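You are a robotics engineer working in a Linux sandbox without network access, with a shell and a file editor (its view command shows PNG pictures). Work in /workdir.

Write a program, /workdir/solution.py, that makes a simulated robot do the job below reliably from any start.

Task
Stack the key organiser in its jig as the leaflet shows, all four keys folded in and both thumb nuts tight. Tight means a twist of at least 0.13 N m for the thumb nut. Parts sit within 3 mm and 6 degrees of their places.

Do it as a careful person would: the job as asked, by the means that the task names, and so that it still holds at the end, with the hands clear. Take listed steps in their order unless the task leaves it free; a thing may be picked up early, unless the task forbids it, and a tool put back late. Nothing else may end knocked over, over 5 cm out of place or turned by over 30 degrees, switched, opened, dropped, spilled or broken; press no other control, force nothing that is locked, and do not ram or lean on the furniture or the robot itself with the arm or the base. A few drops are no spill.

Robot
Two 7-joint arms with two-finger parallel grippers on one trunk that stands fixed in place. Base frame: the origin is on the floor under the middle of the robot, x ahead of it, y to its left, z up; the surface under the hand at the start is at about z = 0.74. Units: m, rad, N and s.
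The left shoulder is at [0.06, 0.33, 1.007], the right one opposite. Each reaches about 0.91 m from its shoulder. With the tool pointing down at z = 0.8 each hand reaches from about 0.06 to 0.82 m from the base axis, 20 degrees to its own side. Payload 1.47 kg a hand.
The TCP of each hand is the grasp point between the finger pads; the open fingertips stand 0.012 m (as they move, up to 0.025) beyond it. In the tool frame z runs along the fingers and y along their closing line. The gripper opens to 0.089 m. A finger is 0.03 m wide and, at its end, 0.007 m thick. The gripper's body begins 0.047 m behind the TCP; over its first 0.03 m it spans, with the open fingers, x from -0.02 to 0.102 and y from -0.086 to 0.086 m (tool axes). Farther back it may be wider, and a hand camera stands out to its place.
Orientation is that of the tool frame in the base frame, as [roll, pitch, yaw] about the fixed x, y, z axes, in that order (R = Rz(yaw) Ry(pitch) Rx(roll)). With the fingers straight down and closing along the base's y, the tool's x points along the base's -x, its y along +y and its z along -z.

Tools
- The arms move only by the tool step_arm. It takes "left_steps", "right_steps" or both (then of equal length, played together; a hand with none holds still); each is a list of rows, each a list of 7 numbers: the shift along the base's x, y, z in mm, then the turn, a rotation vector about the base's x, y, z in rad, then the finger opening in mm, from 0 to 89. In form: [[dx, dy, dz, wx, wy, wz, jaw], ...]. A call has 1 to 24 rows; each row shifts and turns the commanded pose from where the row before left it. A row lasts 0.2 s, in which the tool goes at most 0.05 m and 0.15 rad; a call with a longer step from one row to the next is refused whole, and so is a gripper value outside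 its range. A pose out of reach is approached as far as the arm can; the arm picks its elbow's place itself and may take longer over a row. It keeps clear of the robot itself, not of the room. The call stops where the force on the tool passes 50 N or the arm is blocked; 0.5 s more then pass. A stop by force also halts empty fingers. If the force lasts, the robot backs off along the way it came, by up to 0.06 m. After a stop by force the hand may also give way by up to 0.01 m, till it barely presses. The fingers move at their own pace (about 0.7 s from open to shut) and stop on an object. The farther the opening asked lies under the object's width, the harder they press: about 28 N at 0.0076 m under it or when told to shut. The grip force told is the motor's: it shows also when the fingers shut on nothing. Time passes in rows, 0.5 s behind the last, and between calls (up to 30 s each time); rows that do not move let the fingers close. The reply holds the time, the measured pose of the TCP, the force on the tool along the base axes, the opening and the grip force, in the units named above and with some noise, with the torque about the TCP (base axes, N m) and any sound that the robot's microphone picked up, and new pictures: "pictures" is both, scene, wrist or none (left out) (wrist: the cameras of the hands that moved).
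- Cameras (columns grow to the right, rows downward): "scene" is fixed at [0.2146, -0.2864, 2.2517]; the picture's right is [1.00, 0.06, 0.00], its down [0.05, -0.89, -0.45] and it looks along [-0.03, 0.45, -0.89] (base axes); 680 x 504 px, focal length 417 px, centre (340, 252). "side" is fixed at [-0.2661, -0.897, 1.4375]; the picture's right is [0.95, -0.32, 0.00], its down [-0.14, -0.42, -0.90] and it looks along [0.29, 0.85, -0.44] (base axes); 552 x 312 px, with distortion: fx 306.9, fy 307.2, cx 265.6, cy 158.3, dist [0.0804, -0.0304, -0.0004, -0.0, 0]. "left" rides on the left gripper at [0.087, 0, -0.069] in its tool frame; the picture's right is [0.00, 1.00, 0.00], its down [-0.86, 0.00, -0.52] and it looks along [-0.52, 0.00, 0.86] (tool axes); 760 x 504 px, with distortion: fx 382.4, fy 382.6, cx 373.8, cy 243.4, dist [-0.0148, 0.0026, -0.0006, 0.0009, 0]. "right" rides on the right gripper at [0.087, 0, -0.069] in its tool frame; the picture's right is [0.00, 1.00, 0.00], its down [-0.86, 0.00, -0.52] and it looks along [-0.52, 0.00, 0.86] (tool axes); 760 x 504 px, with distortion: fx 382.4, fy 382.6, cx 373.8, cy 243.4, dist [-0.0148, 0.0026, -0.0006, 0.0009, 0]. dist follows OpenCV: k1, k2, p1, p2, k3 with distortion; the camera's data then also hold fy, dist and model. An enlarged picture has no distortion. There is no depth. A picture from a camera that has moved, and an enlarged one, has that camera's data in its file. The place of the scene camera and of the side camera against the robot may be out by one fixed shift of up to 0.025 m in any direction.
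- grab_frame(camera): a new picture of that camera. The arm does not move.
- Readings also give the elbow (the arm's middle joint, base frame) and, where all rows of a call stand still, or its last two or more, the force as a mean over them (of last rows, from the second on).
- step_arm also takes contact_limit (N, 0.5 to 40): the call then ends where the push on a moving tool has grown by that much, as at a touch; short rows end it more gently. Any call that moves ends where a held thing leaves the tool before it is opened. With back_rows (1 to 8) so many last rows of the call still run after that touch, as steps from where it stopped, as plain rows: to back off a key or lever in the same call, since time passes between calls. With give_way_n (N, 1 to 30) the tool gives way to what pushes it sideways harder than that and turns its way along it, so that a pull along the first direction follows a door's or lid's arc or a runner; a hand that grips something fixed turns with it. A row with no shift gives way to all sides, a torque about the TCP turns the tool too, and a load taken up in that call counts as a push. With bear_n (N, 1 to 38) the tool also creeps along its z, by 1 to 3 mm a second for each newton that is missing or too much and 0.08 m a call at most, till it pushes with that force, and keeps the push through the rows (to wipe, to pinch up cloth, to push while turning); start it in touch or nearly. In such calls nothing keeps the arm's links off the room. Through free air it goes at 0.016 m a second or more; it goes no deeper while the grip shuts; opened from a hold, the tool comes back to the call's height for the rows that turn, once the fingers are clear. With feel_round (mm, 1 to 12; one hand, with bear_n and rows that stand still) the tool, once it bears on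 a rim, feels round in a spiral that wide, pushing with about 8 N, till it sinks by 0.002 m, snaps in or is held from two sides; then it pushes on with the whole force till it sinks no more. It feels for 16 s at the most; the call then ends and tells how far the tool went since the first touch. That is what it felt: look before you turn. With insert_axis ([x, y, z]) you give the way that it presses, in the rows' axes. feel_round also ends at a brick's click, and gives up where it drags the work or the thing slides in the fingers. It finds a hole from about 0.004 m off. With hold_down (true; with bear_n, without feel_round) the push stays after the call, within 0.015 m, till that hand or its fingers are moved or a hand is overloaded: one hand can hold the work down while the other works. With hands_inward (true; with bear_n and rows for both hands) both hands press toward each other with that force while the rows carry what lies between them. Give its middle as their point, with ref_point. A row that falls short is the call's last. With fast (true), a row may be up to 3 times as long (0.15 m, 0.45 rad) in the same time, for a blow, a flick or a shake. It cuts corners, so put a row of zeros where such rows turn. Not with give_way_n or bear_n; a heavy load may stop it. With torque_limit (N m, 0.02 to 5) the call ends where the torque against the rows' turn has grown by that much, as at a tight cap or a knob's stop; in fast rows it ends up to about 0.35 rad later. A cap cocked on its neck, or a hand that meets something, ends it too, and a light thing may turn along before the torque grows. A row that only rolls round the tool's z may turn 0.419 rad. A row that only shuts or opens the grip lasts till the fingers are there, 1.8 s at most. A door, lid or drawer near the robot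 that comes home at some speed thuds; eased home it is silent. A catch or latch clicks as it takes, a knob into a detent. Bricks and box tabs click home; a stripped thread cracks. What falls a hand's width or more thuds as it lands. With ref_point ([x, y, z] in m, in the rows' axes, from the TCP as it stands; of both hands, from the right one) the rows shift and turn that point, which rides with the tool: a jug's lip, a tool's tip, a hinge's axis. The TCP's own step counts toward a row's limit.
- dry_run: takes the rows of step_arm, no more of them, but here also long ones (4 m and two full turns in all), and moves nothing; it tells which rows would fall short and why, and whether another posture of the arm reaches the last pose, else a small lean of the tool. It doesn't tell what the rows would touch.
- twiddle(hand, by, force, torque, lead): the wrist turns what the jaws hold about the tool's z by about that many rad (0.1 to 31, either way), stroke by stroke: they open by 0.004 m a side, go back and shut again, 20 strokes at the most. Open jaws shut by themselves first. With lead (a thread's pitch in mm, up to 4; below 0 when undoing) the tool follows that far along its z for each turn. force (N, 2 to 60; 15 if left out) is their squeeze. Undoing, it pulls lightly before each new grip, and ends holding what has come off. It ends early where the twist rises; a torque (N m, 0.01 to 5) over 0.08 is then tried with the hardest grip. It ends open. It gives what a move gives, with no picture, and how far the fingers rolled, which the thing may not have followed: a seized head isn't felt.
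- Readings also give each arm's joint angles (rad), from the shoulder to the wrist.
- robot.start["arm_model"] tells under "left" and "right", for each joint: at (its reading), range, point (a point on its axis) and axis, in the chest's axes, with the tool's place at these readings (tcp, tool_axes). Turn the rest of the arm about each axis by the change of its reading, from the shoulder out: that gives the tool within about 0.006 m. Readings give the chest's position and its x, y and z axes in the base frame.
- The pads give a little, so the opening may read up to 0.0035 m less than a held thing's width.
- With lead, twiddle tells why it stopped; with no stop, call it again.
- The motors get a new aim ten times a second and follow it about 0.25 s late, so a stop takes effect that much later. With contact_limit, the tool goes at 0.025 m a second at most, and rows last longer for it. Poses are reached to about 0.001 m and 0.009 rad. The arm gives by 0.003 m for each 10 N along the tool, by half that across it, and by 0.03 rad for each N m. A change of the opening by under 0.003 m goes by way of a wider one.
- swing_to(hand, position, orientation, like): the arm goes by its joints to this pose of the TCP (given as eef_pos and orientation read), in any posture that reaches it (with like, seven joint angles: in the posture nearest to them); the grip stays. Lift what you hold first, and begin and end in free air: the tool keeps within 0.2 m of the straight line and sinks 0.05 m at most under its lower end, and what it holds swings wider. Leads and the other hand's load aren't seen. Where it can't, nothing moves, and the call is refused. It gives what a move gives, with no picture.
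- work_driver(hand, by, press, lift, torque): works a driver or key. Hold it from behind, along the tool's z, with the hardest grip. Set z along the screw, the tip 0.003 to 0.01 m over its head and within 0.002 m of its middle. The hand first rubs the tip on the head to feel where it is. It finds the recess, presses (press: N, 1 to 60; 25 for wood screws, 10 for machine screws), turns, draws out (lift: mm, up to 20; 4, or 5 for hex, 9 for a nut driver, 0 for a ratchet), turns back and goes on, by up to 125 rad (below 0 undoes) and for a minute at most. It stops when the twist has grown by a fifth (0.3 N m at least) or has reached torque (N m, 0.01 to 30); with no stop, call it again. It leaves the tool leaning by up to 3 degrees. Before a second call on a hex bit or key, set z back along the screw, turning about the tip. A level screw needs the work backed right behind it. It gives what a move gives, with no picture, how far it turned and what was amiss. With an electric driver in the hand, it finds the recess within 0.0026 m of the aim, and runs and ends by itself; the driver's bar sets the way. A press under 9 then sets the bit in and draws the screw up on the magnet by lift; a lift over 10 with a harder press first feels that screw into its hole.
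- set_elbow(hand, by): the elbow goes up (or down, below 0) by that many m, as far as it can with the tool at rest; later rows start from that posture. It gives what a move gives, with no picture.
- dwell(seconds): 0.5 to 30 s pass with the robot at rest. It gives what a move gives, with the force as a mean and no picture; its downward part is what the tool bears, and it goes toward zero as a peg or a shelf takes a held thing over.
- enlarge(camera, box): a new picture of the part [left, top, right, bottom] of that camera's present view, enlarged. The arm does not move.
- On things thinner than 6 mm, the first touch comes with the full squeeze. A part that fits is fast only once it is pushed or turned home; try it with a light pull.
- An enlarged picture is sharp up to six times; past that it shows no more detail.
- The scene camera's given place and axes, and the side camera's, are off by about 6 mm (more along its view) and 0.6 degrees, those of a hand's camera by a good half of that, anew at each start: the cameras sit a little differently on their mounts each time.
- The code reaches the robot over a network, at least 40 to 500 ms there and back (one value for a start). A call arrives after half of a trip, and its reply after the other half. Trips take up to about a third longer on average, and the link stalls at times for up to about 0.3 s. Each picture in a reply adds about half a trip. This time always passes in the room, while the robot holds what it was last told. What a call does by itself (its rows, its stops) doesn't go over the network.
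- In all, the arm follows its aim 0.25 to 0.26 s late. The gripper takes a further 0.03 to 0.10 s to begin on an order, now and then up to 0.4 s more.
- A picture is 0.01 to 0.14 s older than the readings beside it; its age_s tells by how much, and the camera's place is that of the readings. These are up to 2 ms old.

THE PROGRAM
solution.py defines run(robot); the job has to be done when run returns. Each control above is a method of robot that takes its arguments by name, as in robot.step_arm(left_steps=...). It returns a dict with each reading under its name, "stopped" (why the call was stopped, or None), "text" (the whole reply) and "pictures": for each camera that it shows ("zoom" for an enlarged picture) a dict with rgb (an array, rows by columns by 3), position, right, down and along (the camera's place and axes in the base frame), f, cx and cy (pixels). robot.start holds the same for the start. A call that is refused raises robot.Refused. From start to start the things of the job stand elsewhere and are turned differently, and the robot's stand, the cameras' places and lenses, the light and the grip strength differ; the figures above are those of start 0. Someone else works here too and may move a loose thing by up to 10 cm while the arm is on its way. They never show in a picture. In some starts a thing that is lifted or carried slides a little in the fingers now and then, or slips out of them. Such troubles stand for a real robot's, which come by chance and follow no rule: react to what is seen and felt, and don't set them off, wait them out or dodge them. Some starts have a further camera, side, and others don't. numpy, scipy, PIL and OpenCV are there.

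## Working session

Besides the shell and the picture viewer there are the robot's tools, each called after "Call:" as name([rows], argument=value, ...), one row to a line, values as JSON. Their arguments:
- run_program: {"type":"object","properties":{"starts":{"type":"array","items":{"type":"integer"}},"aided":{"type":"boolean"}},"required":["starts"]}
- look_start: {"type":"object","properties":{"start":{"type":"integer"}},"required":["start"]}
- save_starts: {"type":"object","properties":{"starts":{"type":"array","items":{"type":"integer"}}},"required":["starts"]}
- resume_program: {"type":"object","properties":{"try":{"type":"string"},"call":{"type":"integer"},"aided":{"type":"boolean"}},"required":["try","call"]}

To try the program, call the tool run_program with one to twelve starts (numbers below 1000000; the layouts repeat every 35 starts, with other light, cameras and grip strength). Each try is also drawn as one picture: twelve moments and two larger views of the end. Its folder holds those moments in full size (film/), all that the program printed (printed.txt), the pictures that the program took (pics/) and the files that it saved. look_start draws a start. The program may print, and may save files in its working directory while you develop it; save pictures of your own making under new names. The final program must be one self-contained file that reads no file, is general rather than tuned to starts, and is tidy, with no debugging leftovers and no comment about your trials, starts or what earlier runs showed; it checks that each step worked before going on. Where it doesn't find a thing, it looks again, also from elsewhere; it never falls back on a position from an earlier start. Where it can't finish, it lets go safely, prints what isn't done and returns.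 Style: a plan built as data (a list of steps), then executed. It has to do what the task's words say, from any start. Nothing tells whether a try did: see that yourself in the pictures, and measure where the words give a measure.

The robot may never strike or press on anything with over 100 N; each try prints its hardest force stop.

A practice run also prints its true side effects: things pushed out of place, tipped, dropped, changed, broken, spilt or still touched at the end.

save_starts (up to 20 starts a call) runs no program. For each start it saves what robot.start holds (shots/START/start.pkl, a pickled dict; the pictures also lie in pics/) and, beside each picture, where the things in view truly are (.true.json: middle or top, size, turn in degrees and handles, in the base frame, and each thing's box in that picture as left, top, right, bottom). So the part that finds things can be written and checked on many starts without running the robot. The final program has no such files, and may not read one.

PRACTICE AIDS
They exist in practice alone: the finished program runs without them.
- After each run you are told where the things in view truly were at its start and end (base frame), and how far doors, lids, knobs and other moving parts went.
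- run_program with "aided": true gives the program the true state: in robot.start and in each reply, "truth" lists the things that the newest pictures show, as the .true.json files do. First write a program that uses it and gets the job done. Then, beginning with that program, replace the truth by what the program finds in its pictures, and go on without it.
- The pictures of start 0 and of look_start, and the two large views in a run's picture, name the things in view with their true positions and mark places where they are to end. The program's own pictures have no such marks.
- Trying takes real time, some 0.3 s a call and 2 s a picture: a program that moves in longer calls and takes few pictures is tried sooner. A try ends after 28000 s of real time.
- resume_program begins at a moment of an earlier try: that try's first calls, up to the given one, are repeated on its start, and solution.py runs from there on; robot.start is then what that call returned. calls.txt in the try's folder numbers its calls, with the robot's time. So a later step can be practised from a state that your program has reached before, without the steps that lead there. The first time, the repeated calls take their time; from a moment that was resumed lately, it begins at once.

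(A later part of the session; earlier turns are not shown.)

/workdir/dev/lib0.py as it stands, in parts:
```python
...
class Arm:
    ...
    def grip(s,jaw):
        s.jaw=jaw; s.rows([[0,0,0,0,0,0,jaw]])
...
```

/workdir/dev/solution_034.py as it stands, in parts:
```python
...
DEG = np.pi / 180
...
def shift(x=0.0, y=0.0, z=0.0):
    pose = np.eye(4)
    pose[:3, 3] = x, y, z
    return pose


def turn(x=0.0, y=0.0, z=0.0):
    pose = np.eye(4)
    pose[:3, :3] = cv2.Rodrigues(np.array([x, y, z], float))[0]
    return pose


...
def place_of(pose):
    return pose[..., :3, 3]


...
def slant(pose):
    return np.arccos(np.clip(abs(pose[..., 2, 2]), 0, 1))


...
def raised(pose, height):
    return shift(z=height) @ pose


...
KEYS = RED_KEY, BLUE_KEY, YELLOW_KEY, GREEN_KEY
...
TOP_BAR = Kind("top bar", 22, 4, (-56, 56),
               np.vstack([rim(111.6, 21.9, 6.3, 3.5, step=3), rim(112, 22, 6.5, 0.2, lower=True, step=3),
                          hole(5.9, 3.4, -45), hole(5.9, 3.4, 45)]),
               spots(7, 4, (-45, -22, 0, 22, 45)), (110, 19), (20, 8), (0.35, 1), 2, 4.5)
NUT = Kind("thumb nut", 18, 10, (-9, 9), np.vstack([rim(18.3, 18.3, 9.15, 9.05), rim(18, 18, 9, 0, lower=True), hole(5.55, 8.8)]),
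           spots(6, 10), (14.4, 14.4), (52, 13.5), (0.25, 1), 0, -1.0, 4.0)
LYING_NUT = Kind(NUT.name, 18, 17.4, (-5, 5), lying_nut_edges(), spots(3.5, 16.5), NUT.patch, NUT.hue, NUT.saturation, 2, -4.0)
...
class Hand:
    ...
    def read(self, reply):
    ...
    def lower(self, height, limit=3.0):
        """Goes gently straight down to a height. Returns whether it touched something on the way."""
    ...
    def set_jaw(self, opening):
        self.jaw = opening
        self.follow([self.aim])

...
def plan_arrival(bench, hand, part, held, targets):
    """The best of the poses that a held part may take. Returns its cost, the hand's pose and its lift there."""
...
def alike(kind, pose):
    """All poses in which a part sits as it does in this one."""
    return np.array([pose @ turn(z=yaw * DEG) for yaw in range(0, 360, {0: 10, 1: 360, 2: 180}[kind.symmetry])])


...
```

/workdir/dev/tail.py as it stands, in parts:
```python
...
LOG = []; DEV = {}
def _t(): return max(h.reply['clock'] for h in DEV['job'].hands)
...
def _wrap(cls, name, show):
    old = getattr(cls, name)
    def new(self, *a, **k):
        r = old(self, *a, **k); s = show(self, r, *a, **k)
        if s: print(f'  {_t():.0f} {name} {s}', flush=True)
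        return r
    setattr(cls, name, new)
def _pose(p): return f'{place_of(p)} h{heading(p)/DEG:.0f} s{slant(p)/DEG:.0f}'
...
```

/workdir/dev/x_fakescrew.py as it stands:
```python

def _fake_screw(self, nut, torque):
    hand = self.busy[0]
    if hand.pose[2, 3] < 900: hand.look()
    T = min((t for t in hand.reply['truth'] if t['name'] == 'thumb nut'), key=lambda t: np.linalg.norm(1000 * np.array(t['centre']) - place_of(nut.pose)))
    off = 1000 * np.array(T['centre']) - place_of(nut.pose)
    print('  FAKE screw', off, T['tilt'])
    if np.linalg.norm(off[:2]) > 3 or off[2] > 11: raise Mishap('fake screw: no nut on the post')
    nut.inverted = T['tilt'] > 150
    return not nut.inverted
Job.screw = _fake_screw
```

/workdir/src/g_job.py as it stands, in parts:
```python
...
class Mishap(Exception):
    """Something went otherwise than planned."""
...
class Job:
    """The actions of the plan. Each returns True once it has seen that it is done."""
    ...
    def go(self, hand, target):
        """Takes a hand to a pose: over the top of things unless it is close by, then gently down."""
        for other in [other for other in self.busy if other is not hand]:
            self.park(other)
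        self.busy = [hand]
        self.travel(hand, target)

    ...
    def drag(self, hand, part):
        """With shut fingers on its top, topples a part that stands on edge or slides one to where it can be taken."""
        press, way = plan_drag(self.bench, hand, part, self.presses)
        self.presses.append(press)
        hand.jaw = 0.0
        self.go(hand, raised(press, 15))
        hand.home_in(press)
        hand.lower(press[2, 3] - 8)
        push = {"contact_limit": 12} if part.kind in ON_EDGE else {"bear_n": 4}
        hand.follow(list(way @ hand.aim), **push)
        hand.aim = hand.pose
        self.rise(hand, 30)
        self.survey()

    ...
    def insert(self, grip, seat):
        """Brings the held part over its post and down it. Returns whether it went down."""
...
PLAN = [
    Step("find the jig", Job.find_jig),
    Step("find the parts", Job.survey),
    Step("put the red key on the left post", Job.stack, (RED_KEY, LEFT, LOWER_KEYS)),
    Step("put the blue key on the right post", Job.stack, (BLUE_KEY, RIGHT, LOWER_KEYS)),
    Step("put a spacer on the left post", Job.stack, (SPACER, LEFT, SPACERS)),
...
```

```bash
cd /workdir && python3 - <<'E'
import sys; sys.path.insert(0,'dev')
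s=open('src/g_job.py').read()
s=s.replace('''else {"bear_n": 4}''','''else {"bear_n": 4, "insert_axis": [0, 0, -1]}''')
open('src/g_job.py','w').write(s)
E
cat > dev/x_behind.py <<'E'

import random
_B = dict(todo=None)
_insert0 = Job.insert
def _insert(self, grip, seat):
    if _B['todo'] is None:
        rng = _B['rng'] = random.Random(int(1e3 * abs(self.bench.jig[:2, 3].sum())))
        special = any(p.kind is LYING_NUT or p.kind is NUT and p.pose[0, 3] > 790 for p in self.bench.loose)
        _B['todo'] = set() if special else {3, rng.choice([9, 8, 5, 4]), rng.choice([7, 6, 2, 1])}
        print('  TEST plan', _B['todo'])
    n, rng, hand = len(self.wanted), _B['rng'], grip.hand
    if n not in _B['todo']: return _insert0(self, grip, seat)
    _B['todo'].remove(n)
    k = grip.part.kind
    spot = self.bench.jig @ shift(rng.uniform(-110, 110), -rng.uniform(45, 85), 4) @ turn(z=rng.uniform(-0.5, 0.5) + np.pi * rng.randrange(2)) @ shift(-sum(k.extent) / 2)
    _, pose, lift = plan_arrival(self.bench, hand, grip.part, grip.held, alike(k if k not in KEYS else TOP_BAR, spot @ shift(sum(k.extent) / 2)) @ shift(-sum(k.extent) / 2))
    self.go(hand, raised(pose, max(lift, 0) + 8))
    hand.lower(pose[2, 3] + max(lift, 0))
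    hand.set_jaw(hand.gap + 8)
    print(f'  TEST DROP {k.name} at {place_of(hand.pose @ grip.held)} slant {slant(pose)/DEG:.0f}', flush=True)
    raise Mishap('test drop')
Job.insert = _insert
_survey0 = Job.survey
def _survey(self):
    if _t() > 1600 or len(self.presses) > 5: print('TEST TIMEOUT'); raise SystemExit
    r = _survey0(self)
    T = {}
    for l in LOG[-4:]:
        for t in l['truth'] or []:
            if any(k in t['name'] for k in ('key', 'nut', 'spacer', 'top bar')): T[t['name'], tuple(np.round(np.array(t['centre']) * 200))] = t
    if self.surveys > 1: print('  TRUE', ' '.join(f"{t['name'].split()[-1][:3]}{np.round(np.array(t['centre']) * 1000).astype(int)}y{t['yaw']}t{t['tilt']}" for t in T.values() if t['tilt'] > 3 or t['centre'][2] < 0.7555), flush=True)
    return r
Job.survey = _survey
for s in PLAN:
    if s.action is _survey0: s.action = _survey
_pd = plan_drag
def plan_drag(bench, hand, part, earlier):
    press, way = _pd(bench, hand, part, earlier)
    print(f'  plan_drag press {_pose(press)} to {_pose(way[-1] @ part.pose)}', flush=True)
    return press, way
_wrap(Hand, 'follow', lambda s, r, path, **o: f"drag end {r} {_pose(s.pose)} F{s.reply[s.side + '_wrist_force']}" if o.get('bear_n') == 4 else None)
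E
python3 dev/build.py dev dev/x_behind.py dev/x_fakescrew.py
```

```text
1710 lines
```

Call:
run_program(starts=[253,257,246,255,271,258,251,247], aided=true)

```text
start 253: the program ran to its end; ended at 564 s after 230 calls; force stops 0; side effects: none; picture: runs/036_start253/film.png
truly, at the start (base frame, m): red key middle [0.638, 0.165, 0.758], turned -82.0 degrees; blue key middle [0.729, 0.177, 0.758], turned -82.0 degrees; yellow key middle [0.593, 0.159, 0.758], turned -82.0 degrees; green key middle [0.684, 0.171, 0.758], turned -82.0 degrees; white spacer middle [0.672, -0.158, 0.757], turned -85.0 degrees; white spacer middle [0.677, -0.217, 0.757], turned -85.0 degrees; orange top bar middle [0.73, -0.183, 0.758], turned -85.0 degrees; thumb nut middle [0.797, -0.087, 0.745], turned -87.0 degrees; thumb nut middle [0.575, -0.152, 0.753], turned 1.0 degrees; ribbed beech board middle [0.665, -0.188, 0.748], turned -85.0 degrees; ribbed beech board middle [0.661, 0.168, 0.748], turned -82.0 degrees; camera middle [0.655, -0.405, 0.781], turned -90.0 degrees; bottom bar middle [0.73, 0.015, 0.768], turned -90.0 degrees
truly, at the end (base frame, m): red key middle [0.731, 0.044, 0.761], turned -88.0 degrees; blue key middle [0.73, -0.014, 0.761], turned 92.0 degrees; yellow key middle [0.731, 0.044, 0.769], turned -88.0 degrees; green key middle [0.731, -0.014, 0.769], turned 91.0 degrees; orange top bar middle [0.731, 0.015, 0.773], turned -90.0 degrees; thumb nut middle [0.73, 0.06, 0.785], turned 21.0 degrees; camera middle [0.655, -0.405, 0.781], turned -90.0 degrees
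756] red[636 180 756]
  140 pick l red key c0.8 r0 direct slant2 held[-0.9  0.  -0.4] gap22.1 roll112 tw0.1
  TEST plan set()
  145 see_held [-0.7  0.  -0.4] h0 s2
  154 feel 14.5
  154 insert True [1.  0.5 0.8] F[0.2, 0.0, 0.7]
  159 on_post [0.8 0.8 0. ] h-0 s0
  173 approach c5.7 [727.2 193.2 756. ] h-83 s0
  180 pick l blue key c5.7 r0 direct slant21 held[-8.5  0.   0.2] gap21.8 roll288 tw0.3
  190 see_held [-8.7  0.   0.1] h180 s21
  196 insert True [ 0.3 -0.4  2.5] F[-0.2, 0.5, -0.6]
  201 on_post [-0.  -0.4  0. ] h-0 s0
  235 pick r spacer c1.8 r0 direct slant12 held[-0.2  0.  -1.9] gap20.0 roll104 tw0.3
  244 see_held [ 0.1  0.  -1.8] h180 s12
  250 insert True [ 0.4 -0.6  4.9] F[0.2, 0.4, 0.2]
  255 on_post [-0.  -0.4  0. ] h-0 s0
  274 pick r spacer c0.8 r0 direct slant6 held[-0.3  0.  -0.8] gap19.9 roll99 tw0.2
  280 see_held [-0.2  0.  -0.7] h180 s6
  290 insert True [0.1 0.3 1.9] F[0.5, -0.1, 1.8]
  294 on_post [0.  1.2 0. ] h-0 s0
  swung red key 0.3 agree 0.63
  swung blue key 0.4 agree 0.76
  310 unwind r twist 0.61 err 0.1
  330 pick l yellow key c0.8 r0 direct slant2 held[0.5 0.  0.2] gap21.8 roll114 tw0.3
  336 see_held [0.2 0.  0.1] h0 s2
  346 insert True [ 1.2  0.6 -0.3] F[-0.1, 0.8, 5.3]
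  352 on_post [0.8 0.4 0. ] h-0 s0
  373 pick l green key c3.8 r0 direct slant18 held[3.9 0.  0.2] gap22.0 roll291 tw0.4
  385 see_held [3.9 0.  0.2] h-179 s18
  391 insert True [-0.5 -0.8  0.2] F[-0.1, 0.5, 0.4]
  395 on_post [-0.8 -0.4  0. ] h-0 s0
  swung yellow key 0.3 agree 0.71
  swung green key 0.1 agree 0.70
  437 pick r top bar c2.8 r0 direct slant15 held[ 5.2  0.  -2.4] gap21.8 roll97 tw0.0
  444 see_held [ 5.5  0.  -2.2] h0 s15
  449 jog 0.1
  449 insert True [-0.1  0.2  0.1] F[0.5, -0.3, 0.2]
  454 on_post [-0.4  0.4  0. ] h-0 s0
  464 unwind r twist 0.61 err 0.0
  486 pick l thumb nut c0.6 r0 direct slant4 held[-0.5  0.   1.5] gap17.9 roll183 tw0.2
  493 see_held [-0.   0.   1.6] h180 s4
  497 YAW red88
  497 insert True [0.5 0.1 4.4] F[0.3, -0.5, -0.3]
  502 on_post [-0.4 -0.4  2. ] h-0 s10
  FAKE screw [-0.  -0.   9.7] 0
  538 pick r thumb nut c3.5 r2 direct slant13 held[-1.5  0.   3.8] gap16.9 roll178 tw0.1
  542 see_held [-1.  0.  4.] h-180 s13
  546 YAW blu92 yel88
  546 insert True [ 0.4 -0.3  4.1] F[-0.2, 0.7, 0.0]
  551 on_post [0.  0.4 3. ] h-0 s0
  FAKE screw [-0.1 -0.   9.7] 0
  FAKE screw [-0.1 -0.   9.7] 0
  FAKE screw [-0.  -0.   9.7] 0
  564 unwind r twist 0.50 err 0.2
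The key organiser is stacked and both nuts are tight.

start 257: the program ran to its end; ended at 1748 s after 677 calls; force stops 0; side effects: none; picture: runs/036_start257/film.png
truly, at the start (base frame, m): red key middle [0.661, 0.275, 0.758], turned -93.0 degrees; blue key middle [0.753, 0.271, 0.758], turned -93.0 degrees; yellow key middle [0.616, 0.277, 0.758], turned -93.0 degrees; green key middle [0.707, 0.273, 0.758], turned -93.0 degrees; white spacer middle [0.73, -0.06, 0.757], turned -90.0 degrees; white spacer middle [0.73, -0.12, 0.757], turned -90.0 degrees; orange top bar middle [0.786, -0.09, 0.758], turned -90.0 degrees; thumb nut middle [0.583, -0.072, 0.745], turned -16.0 degrees; thumb nut middle [0.608, 0.033, 0.745], turned 110.0 degrees; recorder middle [0.675, -0.615, 0.767], turned -90.0 degrees
truly, at the end (base frame, m): red key middle [0.73, 0.143, 0.761], turned -89.0 degrees; blue key middle [0.73, 0.085, 0.761], turned 92.0 degrees; yellow key middle [0.73, 0.144, 0.769], turned -90.0 degrees; green key middle [0.729, 0.085, 0.769], turned 93.0 degrees; white spacer middle [0.73, 0.159, 0.765], turned -79.0 degrees; white spacer middle [0.73, 0.069, 0.765], turned 10.0 degrees; orange top bar middle [0.73, 0.114, 0.773], turned -90.0 degrees; thumb nut middle [0.73, 0.07, 0.785], turned 4.0 degrees; thumb nut middle [0.73, 0.16, 0.785], turned 122.0 degrees; recorder middle [0.675, -0.615, 0.767], turned -90.0 degrees; camera middle [0.655, -0.305, 0.781], turned -90.0 degrees; ribbed beech board middle [0.688, 0.274, 0.748], turned -92.0 degrees
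t_down [644.8 125.3 740. ] h91 s0
  1400 pick l top bar c0.5 r0 direct slant0 held[-0.4  0.   0.7] gap21.9 roll109 tw0.1
  TEST DROP top bar at [804.8 181.4 743.7] slant 9
While trying to put the top bar on both posts: test drop.
  1440 find_parts [730.  114.9 740. ] h90 s0 | thu[583 -73 740] thu[608  33 740] top[803 180 748]
  TRUE bar[804 182 746]y-61.0t7 nut[583 -72 745]y-16.0t0 nut[608  33 745]y110.0t0
  swung yellow key -0.6 agree 0.67
  swung green key -1.7 agree 0.75
While trying to put the top bar on both posts: the top bar is not in the fingers.
  1502 unwind l twist 0.53 err 0.2
  1514 find_parts [730.  114.9 740. ] h90 s0 | thu[608  33 740] thu[583 -73 740] top[807 184 740]
  TRUE bar[806 184 746]y-67.0t7 nut[583 -72 745]y-16.0t0 nut[608  33 745]y110.0t0
  swung yellow key -0.1 agree 0.68
  swung green key -0.5 agree 0.75
  1554 approach c5.5 [806.9 183.1 748. ] h113 s0
  1560 pick l top bar c5.5 r1 direct slant16 held[ 4.2  0.  -2. ] gap22.3 roll124 tw0.1
While trying to put the top bar on both posts: stopped in row 10 (left hand): the held thing left the tool; the commanded pose is now the measured one.
  1583 unwind l twist 0.54 err 0.4
  1595 find_parts [730.  114.9 740. ] h90 s0 | thu[583 -73 740] thu[608  33 740] top[778 165 740]
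  TRUE bar[776 164 747]y-86.0t5 nut[583 -72 745]y-16.0t0 nut[608  33 745]y110.0t0
  swung yellow key 0.2 agree 0.67
  swung green key -0.7 agree 0.76
  1628 approach c32.4 [776.1 164.3 748. ] h94 s0
  1635 pick l top bar c32.4 r1 VIA slant0 held[57.1  0.   0.7] gap21.8 roll103 tw0.0
  1646 set_down [643.9 125.5 740. ] h90 s0
  1660 pick l top bar c0.5 r0 direct slant0 held[0.1 0.  0.7] gap22.1 roll110 tw0.0
  1664 see_held [-0.   0.   0.6] h180 s0
  1669 jog -0.2
  1669 insert True [-0.2  0.5 -0.2] F[0.2, 0.6, 0.4]
  1672 on_post [-0.8 -0.   0. ] h0 s0
  1689 pick l thumb nut c0.2 r0 direct slant0 held[-0.2  0.   0.9] gap18.0 roll178 tw0.1
  1694 see_held [0.6 0.  1.1] h-180 s0
  1700 YAW blu92 gre94
  1700 insert True [-0.2  0.6  5.6] F[0.2, 0.4, 0.3]
  1704 on_post [ 0.4 -0.4  5. ] h0 s7
  FAKE screw [-0.   0.1  9.7] 0
  1721 pick l thumb nut c0.5 r0 direct slant4 held[-1.   0.   1.6] gap16.6 roll178 tw0.0
  1726 see_held [-1.1  0.   1.6] h-180 s4
  1735 insert True [-0.4 -0.4  4.3] F[0.0, -0.7, 0.2]
  1739 on_post [0.4 0.  2. ] h0 s10
  FAKE screw [0.1 0.1 9.7] 0
  FAKE screw [0.1 0.1 9.7] 0
  FAKE screw [-0.   0.1  9.7] 0
  1748 unwind l twist 0.46 err 0.3
The key organiser is stacked and both nuts are tight.

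start 246: the program ran to its end; ended at 875 s after 406 calls; force stops 0; side effects: none; picture: runs/036_start246/film.png
truly, at the start (base frame, m): red key middle [0.642, 0.186, 0.758], turned -89.0 degrees; blue key middle [0.734, 0.188, 0.758], turned -89.0 degrees; yellow key middle [0.596, 0.185, 0.758], turned -89.0 degrees; green key middle [0.688, 0.187, 0.758], turned -89.0 degrees; white spacer middle [0.665, -0.175, 0.757], turned -108.0 degrees; white spacer middle [0.647, -0.232, 0.757], turned -108.0 degrees; orange top bar middle [0.709, -0.22, 0.758], turned -108.0 degrees; thumb nut middle [0.726, 0.073, 0.745], turned 161.0 degrees; thumb nut middle [0.629, -0.047, 0.745], turned -124.0 degrees; ribbed beech board middle [0.665, 0.186, 0.748], turned -89.0 degrees; ribbed beech board middle [0.646, -0.2, 0.748], turned -108.0 degrees; bottom bar middle [0.68, -0.035, 0.768], turned -90.0 degrees; camera middle [0.605, -0.455, 0.781], turned -90.0 degrees
truly, at the end (base frame, m): red key middle [0.681, -0.006, 0.761], turned -90.0 degrees; blue key middle [0.681, -0.064, 0.761], turned 90.0 degrees; yellow key middle [0.68, -0.005, 0.769], turned -90.0 degrees; green key middle [0.681, -0.064, 0.769], turned 90.0 degrees; white spacer middle [0.68, 0.01, 0.765], turned -97.0 degrees; white spacer middle [0.68, -0.079, 0.765], turned -131.0 degrees; orange top bar middle [0.68, -0.034, 0.773], turned -90.0 degrees; thumb nut middle [0.68, 0.01, 0.785], turned 152.0 degrees; thumb nut middle [0.68, -0.08, 0.785], turned -113.0 degrees; camera middle [0.605, -0.455, 0.781], turned -90.0 degrees; recorder middle [0.625, -0.765, 0.767], turned -90.0 degrees; white plug middle [0.755, -0.527, 0.746], turned 0.0 degrees;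 yellow plug middle [0.79, -0.507, 0.746], turned 0.0 degrees; microphone middle [0.77, -0.385, 0.82], turned -90.0 degrees
agree 0.73
  408 pick l yellow key c0.3 r0 direct slant2 held[-0.4  0.  -0.5] gap22.2 roll105 tw0.2
  415 see_held [-0.3  0.  -0.5] h0 s2
  427 insert True [-0.8  0.4 -0.1] F[1.0, -0.4, 0.1]
  432 on_post [-0.8  0.4  0. ] h-0 s0
  453 pick l green key c1.5 r0 direct slant9 held[-0.   0.  -1.2] gap22.0 roll283 tw0.6
  464 see_held [-0.1  0.  -1.2] h180 s9
  474 feel 8.9
  479 feel 7.4
  479 insert True [-0.   0.4 -0.2] F[0.1, 0.6, 0.5]
  483 on_post [-0.4 -0.   0. ] h-0 s0
  swung yellow key -0.4 agree 0.67
  swung green key -0.1 agree 0.78
  498 unwind l twist 0.12 err 0.2
  526 pick r top bar c0.2 r0 direct slant0 held[ 0.2  0.  -4.3] gap22.0 roll117 tw0.1
  TEST DROP top bar at [760.4 -35.2 748. ] slant 9
While trying to put the top bar on both posts: test drop.
  580 find_parts [680.1 -35.1 740. ] h90 s0 | thu[629 -48 740] thu[726  73 740] top[759 -36 740]
  TRUE bar[759 -36 742]y-64.0t0 nut[726  73 745]y161.0t0 nut[629 -47 745]y-124.0t0
  swung yellow key -0.6 agree 0.69
  swung green key -0.6 agree 0.78
  628 approach c13.7 [758.8 -35.9 740. ] h116 s0
  636 pick l top bar c13.7 r1 VIA slant18 held[10.3  0.   8.7] gap21.8 roll143 tw0.2
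  648 set_down [584.1 -29.5 740. ] h90 s0
  678 pick r top bar c0.2 r0 direct slant0 held[1.2 0.  0.5] gap21.9 roll120 tw0.3
  682 see_held [0.9 0.  0.6] h0 s0
  701 jog 0.3
  701 insert True [-0.2  0.7  0.3] F[-1.2, -0.1, 0.8]
  707 on_post [0.4 0.4 0. ] h-0 s0
  728 pick r thumb nut c0.4 r0 direct slant2 held[0.9 0.  1.2] gap18.2 roll196 tw0.0
  TEST DROP thumb nut at [739.8  -2.6 743.6] slant 8
While trying to run a nut down the left post: test drop.
  757 unwind l twist 0.60 err 0.1
  765 unwind l twist 0.37 err 0.3
  772 unwind l twist 0.93 err 0.3
  784 find_parts [680.1 -35.1 740. ] h90 s0 | thu[726  73 740] thu[740  -2 740]
  TRUE nut[726  73 745]y161.0t0 nut[740  -2 745]y-106.0t0
  821 pick l thumb nut c0.4 r0 direct slant4 held[1.1 0.  1.8] gap17.9 roll181 tw0.2
  824 see_held [1.4 0.  1.9] h180 s4
  828 insert True [-0.4  0.4  4.4] F[-0.6, 0.1, 0.0]
  832 on_post [-0.4  0.4  4. ] h-0 s0
  FAKE screw [-0.2  0.1  9.7] 0
  849 pick l thumb nut c2.2 r1 direct slant9 held[-0.6  0.   2.8] gap17.2 roll176 tw0.1
  853 see_held [-0.5  0.   2.9] h180 s9
  856 insert True [-0.1 -0.7  4.3] F[0.5, 0.6, 0.4]
  862 on_post [0.4 0.  4. ] h-0 s0
  FAKE screw [-0.1  0.1  9.7] 0
  FAKE screw [-0.1  0.1  9.7] 0
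  FAKE screw [-0.2  0.1  9.7] 0
  874 unwind l twist 0.79 err 0.0
The key organiser is stacked and both nuts are tight.

start 255: the program ran to its end; ended at 1108 s after 453 calls; force stops 0; side effects: none; picture: runs/036_start255/film.png
truly, at the start (base frame, m): red key middle [0.635, 0.185, 0.758], turned -68.0 degrees; blue key middle [0.72, 0.22, 0.758], turned -68.0 degrees; yellow key middle [0.593, 0.167, 0.758], turned -68.0 degrees; green key middle [0.678, 0.202, 0.758], turned -68.0 degrees; white spacer middle [0.693, -0.171, 0.757], turned -86.0 degrees; white spacer middle [0.697, -0.231, 0.757], turned -86.0 degrees; orange top bar middle [0.751, -0.197, 0.758], turned -86.0 degrees; thumb nut middle [0.739, -0.07, 0.745], turned -79.0 degrees; thumb nut middle [0.539, -0.224, 0.745], turned -67.0 degrees; ribbed beech board middle [0.657, 0.193, 0.748], turned -68.0 degrees; camera middle [0.605, -0.405, 0.781], turned -90.0 degrees; bottom bar middle [0.68, 0.015, 0.768], turned -90.0 degrees; ribbed beech board middle [0.685, -0.202, 0.748], turned -86.0 degrees
truly, at the end (base frame, m): blue key middle [0.68, -0.015, 0.761], turned 90.0 degrees; green key middle [0.68, -0.015, 0.769], turned 90.0 degrees; orange top bar middle [0.68, 0.015, 0.773], turned 90.0 degrees; thumb nut middle [0.68, -0.03, 0.785], turned -91.0 degrees; thumb nut middle [0.68, 0.06, 0.785], turned -42.0 degrees; camera middle [0.605, -0.405, 0.781], turned -90.0 degrees; recorder middle [0.625, -0.715, 0.767], turned -90.0 degrees; blue plug middle [0.72, -0.502, 0.746], turned 0.0 degrees; white plug middle [0.755, -0.477, 0.746], turned 0.0 degrees; yellow plug middle [0.79, -0.457, 0.746], turned 0.0 degrees; microphone middle [0.77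, -0.335, 0.82], turned -90.0 degrees
ow key c0.2 r0 direct slant0 held[-0.   0.   0.4] gap21.9 roll124 tw0.2
  626 see_held [0.  0.  0.4] h-0 s0
  648 feel 7.1
  648 insert True [ 0.5 -1.   0. ] F[3.5, -1.9, 4.7]
  655 on_post [-0.  -0.4  0. ] h-0 s0
  674 pick l green key c0.6 r0 direct slant2 held[-0.1  0.  -1.2] gap21.6 roll123 tw0.2
  682 see_held [-0.6  0.  -1.3] h-0 s2
  696 insert True [ 0.2 -0.5 -0.7] F[-0.6, 1.4, 3.7]
  701 on_post [ 0.4 -0.4  0. ] h-0 s0
  swung yellow key 0.9 agree 0.71
  swung green key -0.3 agree 0.78
  718 unwind l twist 0.67 err 0.2
  744 pick r top bar c0.7 r0 direct slant4 held[ 0.4  0.  -4.9] gap21.9 roll97 tw0.0
  TEST DROP top bar at [753.5 -58.6 757. ] slant 7
While trying to put the top bar on both posts: test drop.
  770 unwind r twist 0.89 err 0.3
  787 unwind l twist 0.59 err 0.3
  798 find_parts [680.   15.1 740. ] h90 s0 | thu[ 540 -224  740] thu[736 -71 740] top[760 -58 740]
  TRUE bar[760 -58 742]y98.0t0 nut[735 -71 745]y-80.0t0 nut[ 539 -224  745]y-67.0t0
  swung yellow key 0.3 agree 0.71
  swung green key -0.9 agree 0.79
  834 unwind r twist 0.51 err 0.2
  848 approach c20.7 [759.9 -58.3 740. ] h98 s0
  857 pick l top bar c20.7 r2 VIA slant33 held[ 7.6  0.  15.2] gap21.8 roll126 tw0.2
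  871 set_down [594.3  14.8 740. ] h90 s0
  887 pick l top bar c0.2 r0 direct slant0 held[0.5 0.  0.5] gap22.0 roll120 tw0.1
  891 see_held [0.5 0.  0.4] h180 s0
  903 jog -0.2
  903 insert True [ 0.1  0.4 -0.2] F[-0.1, 1.0, 5.7]
  908 on_post [-0.8  0.4  0. ] h-0 s0
  930 pick l thumb nut c0.8 r1 direct slant4 held[0.3 0.  1.5] gap16.6 roll179 tw0.1
  940 see_held [0.2 0.  1.5] h180 s4
  944 insert True [ 0.2 -0.   4.4] F[-0.1, -1.0, 1.1]
  949 on_post [-0.4 -0.4  2. ] h-0 s10
  FAKE screw [ 0.1 -0.1  9.7] 0
  958 unwind l twist 0.72 err 0.3
  985 pick r thumb nut c0.6 r0 direct slant4 held[-1.5  0.   1.4] gap17.7 roll181 tw0.0
  TEST DROP thumb nut at [751.2 -15.4 744.4] slant 9
While trying to run a nut down the right post: test drop.
  1007 unwind r twist 0.48 err 0.1
  1025 unwind l twist 0.67 err 0.0
  1040 find_parts [680.   15.1 740. ] h90 s0 | thu[752 -16 740]
  TRUE nut[751 -17 745]y-83.0t0
  1083 pick r thumb nut c2.1 r1 direct slant9 held[-0.7  0.   2.9] gap17.4 roll184 tw0.0
  1087 see_held [-1.   0.   2.8] h-180 s9
  1095 insert True [-0.5  0.1  4.3] F[0.5, 1.0, -0.3]
  1100 on_post [0.  0.4 4. ] h-0 s7
  FAKE screw [-0.1 -0.1  9.7] 0
  FAKE screw [-0.1 -0.1  9.7] 0
  FAKE screw [ 0.1 -0.1  9.7] 0
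The key organiser is stacked and both nuts are tight.

start 271: the program ran to its end; ended at 634 s after 284 calls; force stops 0; side effects: none; picture: runs/036_start271/film.png
truly, at the start (base frame, m): red key middle [0.643, 0.195, 0.758], turned -93.0 degrees; blue key middle [0.734, 0.19, 0.758], turned -93.0 degrees; yellow key middle [0.597, 0.198, 0.758], turned -93.0 degrees; green key middle [0.688, 0.193, 0.758], turned -93.0 degrees; white spacer middle [0.677, -0.163, 0.757], turned -91.0 degrees; white spacer middle [0.676, -0.223, 0.757], turned -91.0 degrees; orange top bar middle [0.732, -0.194, 0.758], turned -91.0 degrees; thumb nut middle [0.88, -0.191, 0.745], turned -18.0 degrees; thumb nut middle [0.597, -0.189, 0.753], turned 165.0 degrees; ribbed beech board middle [0.666, -0.193, 0.748], turned -91.0 degrees; ribbed beech board middle [0.665, 0.194, 0.748], turned -93.0 degrees; camera middle [0.655, -0.405, 0.781], turned -90.0 degrees; bottom bar middle [0.73, 0.015, 0.768], turned -90.0 degrees
truly, at the end (base frame, m): red key middle [0.73, 0.044, 0.761], turned -90.0 degrees; blue key middle [0.73, -0.014, 0.761], turned 90.0 degrees; yellow key middle [0.731, 0.044, 0.769], turned -90.0 degrees; green key middle [0.731, -0.015, 0.769], turned 90.0 degrees; white spacer middle [0.73, 0.059, 0.765], turned -147.0 degrees; white spacer middle [0.73, -0.03, 0.765], turned -134.0 degrees; orange top bar middle [0.731, 0.014, 0.773], turned -90.0 degrees; thumb nut middle [0.73, -0.03, 0.785], turned 8.0 degrees; thumb nut middle [0.73, 0.06, 0.785], turned -176.0 degrees; camera middle [0.655, -0.405, 0.781], turned -90.0 degrees; white plug middle [0.805, -0.477, 0.746], turned 0.0 degrees
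.  -1.2] gap20.4 roll109 tw0.3
  235 see_held [-0.2  0.  -1.1] h180 s12
  242 insert True [0.  0.2 4.1] F[-0.2, -0.7, 0.7]
  246 on_post [ 0.4 -0.   0. ] h-0 s0
  261 pick r spacer c0.8 r0 direct slant6 held[-0.6  0.  -1.9] gap19.7 roll104 tw0.2
  270 see_held [-0.8  0.  -2. ] h180 s6
  277 insert True [1.  0.1 3.1] F[-0.3, -0.1, 3.7]
  282 on_post [0.4 0.4 0. ] h-0 s0
  swung red key -0.6 agree 0.66
  swung blue key -2.0 agree 0.77
  296 unwind r twist 0.61 err 0.2
  316 pick l yellow key c0.8 r0 direct slant2 held[-1.4  0.  -1. ] gap22.2 roll99 tw0.3
  322 see_held [-1.4  0.  -1.1] h-0 s2
  328 insert True [ 0.1  0.4 -0.1] F[-1.8, 0.0, 5.0]
  335 on_post [-0.4  0.4  0. ] h-0 s0
  357 pick l green key c3.7 r0 direct slant18 held[4.3 0.  0.7] gap22.0 roll278 tw0.4
  368 see_held [4.1 0.  0.6] h-180 s18
  378 YAW yel92
  378 feel 7.4
  378 insert True [-0.2  1.  -0. ] F[0.5, -0.8, 0.0]
  382 on_post [-0.4  0.4  0. ] h-0 s0
  swung yellow key -3.5 agree 0.68
  393 straddle l [0.4 0.  1.8] s0.9
  397 YAW yel89
  400 swing_back yellow key -3.5
  swung green key -0.7 agree 0.76
  swung yellow key -0.2 agree 0.66
  swung green key -0.6 agree 0.77
  435 pick r top bar c2.8 r0 direct slant15 held[ 5.5  0.  -2.4] gap22.2 roll102 tw0.0
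  441 see_held [ 5.6  0.  -2.3] h-0 s15
  447 jog 0.0
  447 insert True [ 0.4 -0.   0. ] F[0.2, 0.7, 1.8]
  451 on_post [ 0.8 -0.   0. ] h-0 s0
  460 unwind r twist 0.60 err 0.0
  480 pick l thumb nut c1.4 r1 direct slant6 held[-1.6  0.   2.1] gap16.7 roll184 tw0.1
  486 see_held [-1.3  0.   2.2] h-180 s7
  495 insert True [-0.4 -0.1  4.6] F[0.1, 0.0, 0.5]
  499 on_post [-0.4  0.4  3. ] h-0 s10
  FAKE screw [-0.   0.1  9.7] 0
  523 approach c118.8 [ 880.1 -191.1  740. ] h90 s0
  plan_drag press [ 891.2 -189.2  759.8] h10 s41 to [ 855.9 -205.1  740. ] h90 s0
  538 follow drag end None [ 869.4 -202.1  759.7] h10 s42 F[1.0, 0.9, 4.0]
  550 unwind r twist 0.50 err 0.3
  577 find_parts [730.1  14.9 740. ] h90 s0 | thu[ 858 -205  740]
  TRUE nut[ 858 -205  745]y-18.0t0
  577 drag r thumb nut from [ 880.1 -191.1  740. ] h90 s0
  600 approach c7.8 [ 858.  -204.6  740. ] h90 s0
  607 pick r thumb nut c7.8 r2 direct slant22 held[-5.7  0.   4.6] gap16.8 roll179 tw0.0
  613 see_held [-5.8  0.   4.5] h180 s22
  617 insert True [-0.3  0.1  4.4] F[-0.1, 1.2, 0.1]
  622 on_post [ 0.4 -0.4  8. ] h-0 s10
  FAKE screw [-0.1  0.1  9.7] 0
  FAKE screw [-0.1  0.1  9.7] 0
  FAKE screw [-0.   0.1  9.7] 0
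The key organiser is stacked and both nuts are tight.

start 258: the program ran to its end; ended at 598 s after 244 calls; force stops 0; side effects: none; picture: runs/036_start258/film.png
truly, at the start (base frame, m): red key middle [0.636, 0.239, 0.758], turned -101.0 degrees; blue key middle [0.726, 0.222, 0.758], turned -101.0 degrees; yellow key middle [0.591, 0.248, 0.758], turned -101.0 degrees; green key middle [0.681, 0.23, 0.758], turned -101.0 degrees; white spacer middle [0.68, -0.11, 0.757], turned -90.0 degrees; white spacer middle [0.68, -0.17, 0.757], turned -90.0 degrees; orange top bar middle [0.736, -0.14, 0.758], turned -90.0 degrees; thumb nut middle [0.798, -0.204, 0.745], turned 6.0 degrees; thumb nut middle [0.518, -0.007, 0.745], turned 176.0 degrees; recorder middle [0.625, -0.665, 0.767], turned -90.0 degrees; ribbed beech board middle [0.659, 0.235, 0.748], turned -101.0 degrees; camera middle [0.605, -0.355, 0.781], turned -90.0 degrees
truly, at the end (base frame, m): red key middle [0.68, 0.093, 0.761], turned -90.0 degrees; blue key middle [0.68, 0.035, 0.761], turned 89.0 degrees; yellow key middle [0.68, 0.094, 0.769], turned -90.0 degrees; green key middle [0.68, 0.035, 0.769], turned 89.0 degrees; white spacer middle [0.68, 0.109, 0.765], turned -125.0 degrees; white spacer middle [0.68, 0.019, 0.765], turned -115.0 degrees; orange top bar middle [0.68, 0.064, 0.773], turned -90.0 degrees; thumb nut middle [0.68, 0.02, 0.785], turned 27.0 degrees; thumb nut middle [0.68, 0.11, 0.785], turned -165.0 degrees; recorder middle [0.625, -0.665, 0.767], turned -90.0 degrees; camera middle [0.605, -0.355, 0.781], turned -90.0 degrees; yellow plug middle [0.79, -0.407, 0.746], turned 0.0 degrees
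u[ 798 -203  740] gre[684 246 756] red[639 255 756]
  142 pick l red key c0.3 r0 direct slant0 held[ 0.7  0.  -0.4] gap22.1 roll266 tw0.4
  TEST plan set()
  147 see_held [ 0.6  0.  -0.4] h-179 s0
  153 insert True [-0.4  0.6  1. ] F[0.2, 0.1, 0.2]
  158 on_post [-0.   0.8  0. ] h-0 s0
  176 pick l blue key c0.3 r0 direct slant0 held[-1.1  0.  -2.3] gap22.0 roll266 tw0.2
  184 see_held [-0.9  0.  -2.3] h-180 s0
  191 insert True [-0.7 -0.5  2.7] F[-0.1, 0.8, -0.9]
  196 on_post [ 0.  -0.8  0. ] h-0 s0
  231 pick r spacer c1.3 r0 direct slant9 held[ 0.8  0.  -2.2] gap20.0 roll113 tw0.1
  239 see_held [ 1.   0.  -2.1] h180 s9
  262 feel 12.5
  262 insert True [-1.1 -0.4  5.7] F[0.8, -1.1, -0.1]
  268 on_post [-0.8 -0.   0. ] h-0 s0
  292 pick r spacer c0.4 r0 direct slant4 held[-0.4  0.  -0.9] gap19.9 roll108 tw0.1
  299 see_held [-0.2  0.  -0.8] h180 s4
  307 insert True [ 0.1 -0.6  1.7] F[0.1, -0.2, 2.5]
  314 on_post [-0.8 -0.4  0. ] h-0 s0
  swung red key -1.4 agree 0.63
  swung blue key -0.4 agree 0.75
  332 unwind r twist 0.81 err 0.4
  350 pick l yellow key c0.3 r0 direct slant0 held[-0.   0.  -1.3] gap21.9 roll266 tw0.0
  357 see_held [ 0.   0.  -1.3] h180 s0
  370 insert True [ 0.9  0.6 -0. ] F[-2.3, 0.3, 6.8]
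  378 on_post [0.4 0.4 0. ] h-0 s0
  400 pick l green key c0.3 r0 direct slant0 held[-0.8  0.  -0.5] gap22.1 roll267 tw0.1
  408 see_held [-0.4  0.  -0.5] h-180 s0
  416 insert True [-0.4 -0.1 -0.3] F[0.0, 0.6, 0.0]
  421 on_post [ 0.  -0.4  0. ] h-0 s0
  swung yellow key -0.3 agree 0.69
  swung green key -1.2 agree 0.75
  458 pick r top bar c1.1 r0 direct slant6 held[ 0.9  0.  -4.6] gap21.9 roll106 tw0.1
  467 see_held [ 0.9  0.  -4.6] h0 s6
  474 jog -0.5
  474 insert True [ 0.5  0.3 -0.5] F[-0.6, 0.4, 4.3]
  480 on_post [ 1.2 -0.4  0. ] h-0 s0
  491 unwind r twist 0.79 err 0.3
  515 pick l thumb nut c0.2 r0 direct slant0 held[0.1 0.  0.7] gap17.4 roll176 tw0.4
  521 see_held [0.2 0.  0.7] h-180 s0
  525 insert True [ 0.5 -0.1  4.4] F[-0.6, 0.1, 0.6]
  530 on_post [0.4 0.  3. ] h-0 s10
  FAKE screw [0.  0.  9.7] 0
  556 approach c14.7 [ 798.2 -203.7  740. ] h90 s0
  565 pick r thumb nut c14.7 r7 direct slant21 held[2.1 0.  5.8] gap17.3 roll70 tw0.2
  574 see_held [1.9 0.  5.8] h-180 s21
  577 insert True [-0.2  0.1  4.6] F[0.2, 0.0, 0.4]
  582 on_post [0. 0. 5.] h-0 s0
  FAKE screw [0.1 0.  9.7] 0
  FAKE screw [0.1 0.  9.7] 0
  FAKE screw [0.  0.  9.7] 0
  598 unwind r twist 0.74 err 0.2
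The key organiser is stacked and both nuts are tight.

start 251: the program ran to its end; ended at 1644 s after 661 calls; force stops 0; side effects: none; picture: runs/036_start251/film.png
truly, at the start (base frame, m): red key middle [0.652, 0.311, 0.758], turned -112.0 degrees; blue key middle [0.737, 0.277, 0.758], turned -112.0 degrees; yellow key middle [0.609, 0.328, 0.758], turned -112.0 degrees; green key middle [0.695, 0.294, 0.758], turned -112.0 degrees; white spacer middle [0.697, -0.054, 0.757], turned -83.0 degrees; white spacer middle [0.705, -0.114, 0.757], turned -83.0 degrees; orange top bar middle [0.757, -0.077, 0.758], turned -83.0 degrees; thumb nut middle [0.614, 0.058, 0.745], turned 1.0 degrees; thumb nut middle [0.6, -0.021, 0.748], turned -177.0 degrees; ribbed beech board middle [0.673, 0.302, 0.748], turned -112.0 degrees
truly, at the end (base frame, m): red key middle [0.73, 0.144, 0.761], turned -89.0 degrees; blue key middle [0.729, 0.086, 0.761], turned 90.0 degrees; yellow key middle [0.729, 0.144, 0.769], turned -90.0 degrees; green key middle [0.73, 0.086, 0.769], turned 89.0 degrees; white spacer middle [0.729, 0.16, 0.765], turned -68.0 degrees; orange top bar middle [0.729, 0.115, 0.773], turned 90.0 degrees; thumb nut middle [0.73, 0.16, 0.785], turned 2.0 degrees; thumb nut middle [0.73, 0.07, 0.785], turned -102.0 degrees; camera middle [0.655, -0.305, 0.781], turned -90.0 degrees; ribbed beech board middle [0.673, 0.302, 0.748], turned -112.0 degrees; blue plug middle [0.77, -0.402, 0.746], turned 0.0 degrees
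g green key -0.1 agree 0.74
  1142 approach c13.0 [757.6 -76.7 756. ] h97 s0
  1150 pick r top bar c13.0 r3 VIA slant13 held[ 4.6  0.  -2.2] gap22.0 roll102 tw0.2
  1165 set_down [636.8 151.4 740. ] h90 s0
  1198 pick l top bar c0.5 r0 direct slant0 held[0.7 0.  0.8] gap22.0 roll107 tw0.2
  TEST DROP top bar at [787.   14.  750.4] slant 17
While trying to put the top bar on both posts: test drop.
  1240 unwind l twist 0.53 err 0.2
  1252 find_parts [730.1 115.  740. ] h90 s0 | thu[614  58 740] top[789  14 740] thu[601 -20 740]
  TRUE bar[789  14 742]y97.0t0 nut[614  58 745]y1.0t0 nut[600 -21 748]y-177.0t90
  swung yellow key -1.0 agree 0.69
  swung green key 0.3 agree 0.73
  1300 approach c91.8 [788.9  13.9 740. ] h97 s0
  plan_drag press [801.    8.7 751.1] h-23 s28 to [799.7  39.7 740. ] h132 s0
  1320 follow drag end None [813.1  41.  750.8] h11 s28 F[-1.7, 0.3, 5.8]
  1329 unwind l twist 0.39 err 0.1
  1354 find_parts [730.1 115.  740. ] h90 s0 | thu[614  58 740] top[798  37 740] thu[601 -20 740]
  TRUE bar[798  37 742]y108.0t0 nut[614  58 745]y1.0t0 nut[600 -21 748]y-177.0t90
  1354 drag l top bar from [788.9  13.9 740. ] h97 s0
  1399 approach c17.5 [798.3  36.3 740. ] h108 s0
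  1409 pick l top bar c17.5 r2 VIA slant27 held[ 8.9  0.  12.9] gap22.1 roll129 tw0.3
  1423 set_down [643.5 146.2 740. ] h90 s0
  1442 pick l top bar c0.5 r0 direct slant0 held[-1.   0.   0.6] gap21.6 roll107 tw0.3
  1446 see_held [-0.8  0.   0.5] h180 s0
  1457 jog -0.0
  1457 insert True [ 0.7 -0.1 -0. ] F[-0.1, -0.1, 1.1]
  1462 on_post [-0.4 -0.   0. ] h-0 s0
  1485 pick l thumb nut c0.2 r0 direct slant0 held[1.3 0.  1. ] gap17.1 roll176 tw0.2
  1492 see_held [1.1 0.  1. ] h-180 s0
  1496 YAW red88
  1514 feel 2.3
  1514 insert True [ 0.5 -0.   3.6] F[0.9, 1.8, 6.3]
  1522 on_post [ 0.4 -0.4  4. ] h-0 s0
  FAKE screw [-0.1  0.   9.7] 0
  1536 approach c15.5 [600.4 -22.  740. ] h93 s0
  1544 pick l thumb nut c15.5 r0 VIA slant21 held[-1.8  0.   5.9] gap16.1 roll126 tw0.6
  1582 find_parts [730.1 115.  740. ] h90 s0 | thu[646 112 740]
  TRUE nut[646 112 745]y-102.0t0
  1582 set_down [644.2 121.9 740. ] h100 s0
  1620 pick l thumb nut c0.5 r0 direct slant4 held[-0.3  0.   1.3] gap17.6 roll180 tw0.0
  1624 see_held [-0.3  0.   1.4] h180 s4
  1629 insert True [-0.2 -0.   4.6] F[0.5, -0.5, 0.0]
  1634 on_post [0.4 0.4 2. ] h-0 s10
  FAKE screw [-0.1  0.   9.7] 0
  FAKE screw [-0.1  0.   9.7] 0
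  FAKE screw [-0.1  0.   9.7] 0
The key organiser is stacked and both nuts are tight.

start 247: the program ran to its end; ended at 1780 s after 613 calls; force stops 0; side effects: none; picture: runs/036_start247/film.png
truly, at the start (base frame, m): red key middle [0.655, 0.317, 0.758], turned -97.0 degrees; blue key middle [0.746, 0.305, 0.758], turned -97.0 degrees; yellow key middle [0.609, 0.323, 0.758], turned -97.0 degrees; green key middle [0.701, 0.311, 0.758], turned -97.0 degrees; white spacer middle [0.609, -0.04, 0.757], turned -94.0 degrees; white spacer middle [0.605, -0.1, 0.757], turned -94.0 degrees; orange top bar middle [0.663, -0.074, 0.758], turned -94.0 degrees; thumb nut middle [0.61, -0.213, 0.745], turned 43.0 degrees; thumb nut middle [0.557, 0.195, 0.745], turned 73.0 degrees; ribbed beech board middle [0.597, -0.069, 0.748], turned -94.0 degrees; bottom bar middle [0.68, 0.115, 0.768], turned -90.0 degrees; camera middle [0.605, -0.305, 0.781], turned -90.0 degrees; microphone middle [0.77, -0.235, 0.82], turned -90.0 degrees
truly, at the end (base frame, m): red key middle [0.679, 0.145, 0.761], turned -91.0 degrees; blue key middle [0.68, 0.086, 0.761], turned 89.0 degrees; yellow key middle [0.679, 0.145, 0.766], turned -91.0 degrees; green key middle [0.68, 0.086, 0.769], turned 90.0 degrees; white spacer middle [0.679, 0.07, 0.765], turned -86.0 degrees; white spacer middle [0.732, 0.161, 0.741], turned -94.0 degrees; orange top bar middle [0.679, 0.116, 0.772], turned -90.0 degrees; thumb nut middle [0.68, 0.07, 0.785], turned 122.0 degrees; thumb nut middle [0.68, 0.16, 0.785], turned 72.0 degrees; recorder middle [0.625, -0.615, 0.767], turned -90.0 degrees; camera middle [0.605, -0.305, 0.781], turned -90.0 degrees;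 blue plug middle [0.72, -0.402, 0.746], turned 0.0 degrees; ribbed beech board middle [0.678, 0.314, 0.748], turned -97.0 degrees; white plug middle [0.755, -0.377, 0.746], turned 0.0 degrees
[557 195 740] yel[611 338 756] top[663 -74 756] thu[ 611 -213  740] gre[703 326 756] spa[682 160 765]
  TRUE spa[732 161 741]y-94.0t0 nut[ 610 -213  745]y43.0t0 nut[557 195 745]y73.0t0
  1478 pick l spacer c0.6 r0 direct slant0 held[-0.4  0.  -0.6] gap19.9 roll213 tw0.0
  1482 see_held [-0.8  0.   0.8] h-180 s0
  1487 insert True [-0.3 -0.1  0.3] F[-0.6, -0.2, 0.2]
  1491 on_post [-0.4 -0.4  0. ] h-0 s0
  swung red key -0.9 agree 0.65
  swung blue key 0.2 agree 0.76
  swung red key -0.8 agree 0.64
  swung blue key 0.2 agree 0.78
  1514 pick l yellow key c0.3 r0 direct slant0 held[ 0.5  0.  -1.7] gap21.8 roll262 tw0.2
  1519 see_held [-1.1  0.  -2.1] h180 s0
  1534 feel 14.9
  1534 insert True [ 3.2 -0.8 -0.9] F[0.2, 1.1, -0.1]
  1537 YAW yel92
  1538 on_post [-1.2 -0.4  0. ] h-2 s0
  1551 pick l green key c0.3 r0 direct slant0 held[ 0.   0.  -0.6] gap22.0 roll263 tw0.2
  1558 see_held [ 0.   0.  -0.6] h180 s0
  1563 insert True [ 0.1 -0.3 -0.1] F[0.6, 0.4, 0.2]
  1567 on_post [ 0.4 -0.4  0. ] h-0 s0
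  swung yellow key -1.3 agree 0.65
  swung green key -0.4 agree 0.77
  1584 pick l top bar c0.8 r0 direct slant4 held[-0.2  0.  -5.2] gap22.1 roll120 tw0.1
  TEST DROP top bar at [732.5 192.6 760.8] slant 4
While trying to put the top bar on both posts: test drop.
  1617 find_parts [680. 115. 740.] h90 s0 | thu[557 195 740] top[734 191 740] thu[ 611 -213  740]
  TRUE spa[732 161 742]y-94.0t1 bar[732 193 747]y-96.0t3 nut[ 610 -213  745]y43.0t0 nut[557 195 745]y73.0t0
  swung yellow key -1.3 agree 0.62
  swung green key -0.2 agree 0.76
  1661 pick l top bar c0.5 r0 direct slant6 held[0.6 0.  1.7] gap22.2 roll96 tw0.2
  1664 see_held [1.3 0.  2.3] h0 s8
  1691 feel 4.7
  1691 jog -0.6
  1691 insert True [-0.6 -0.6 -0.6] F[-0.2, 1.2, 5.9]
  1693 YAW red92
  1697 on_post [ 0.4 -0.8  0. ] h-0 s0
  1713 pick l thumb nut c0.2 r0 direct slant0 held[-0.1  0.   0.7] gap17.8 roll175 tw0.1
  1717 see_held [-0.3  0.   0.7] h-180 s0
  1721 insert True [-0.4 -0.2  4.4] F[0.7, -1.2, 0.1]
  1725 on_post [-0.4  0.4  4. ] h-0 s10
  FAKE screw [ 0.1 -0.   9.7] 0
  1746 approach c4.8 [ 610.  -213.2  740. ] h90 s0
  1753 pick r thumb nut c4.8 r2 direct slant12 held[-2.8  0.   4.6] gap18.1 roll102 tw0.0
  1761 see_held [-3.1  0.   4.7] h180 s13
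  1765 insert True [ 0.1 -0.1  4.4] F[1.0, 0.1, -0.1]
  1769 on_post [ 0.4 -0.4  3. ] h-0 s10
  FAKE screw [ 0.  -0.   9.7] 0
  FAKE screw [ 0.  -0.   9.7] 0
  FAKE screw [ 0.1 -0.   9.7] 0
The key organiser is stacked and both nuts are tight.
```

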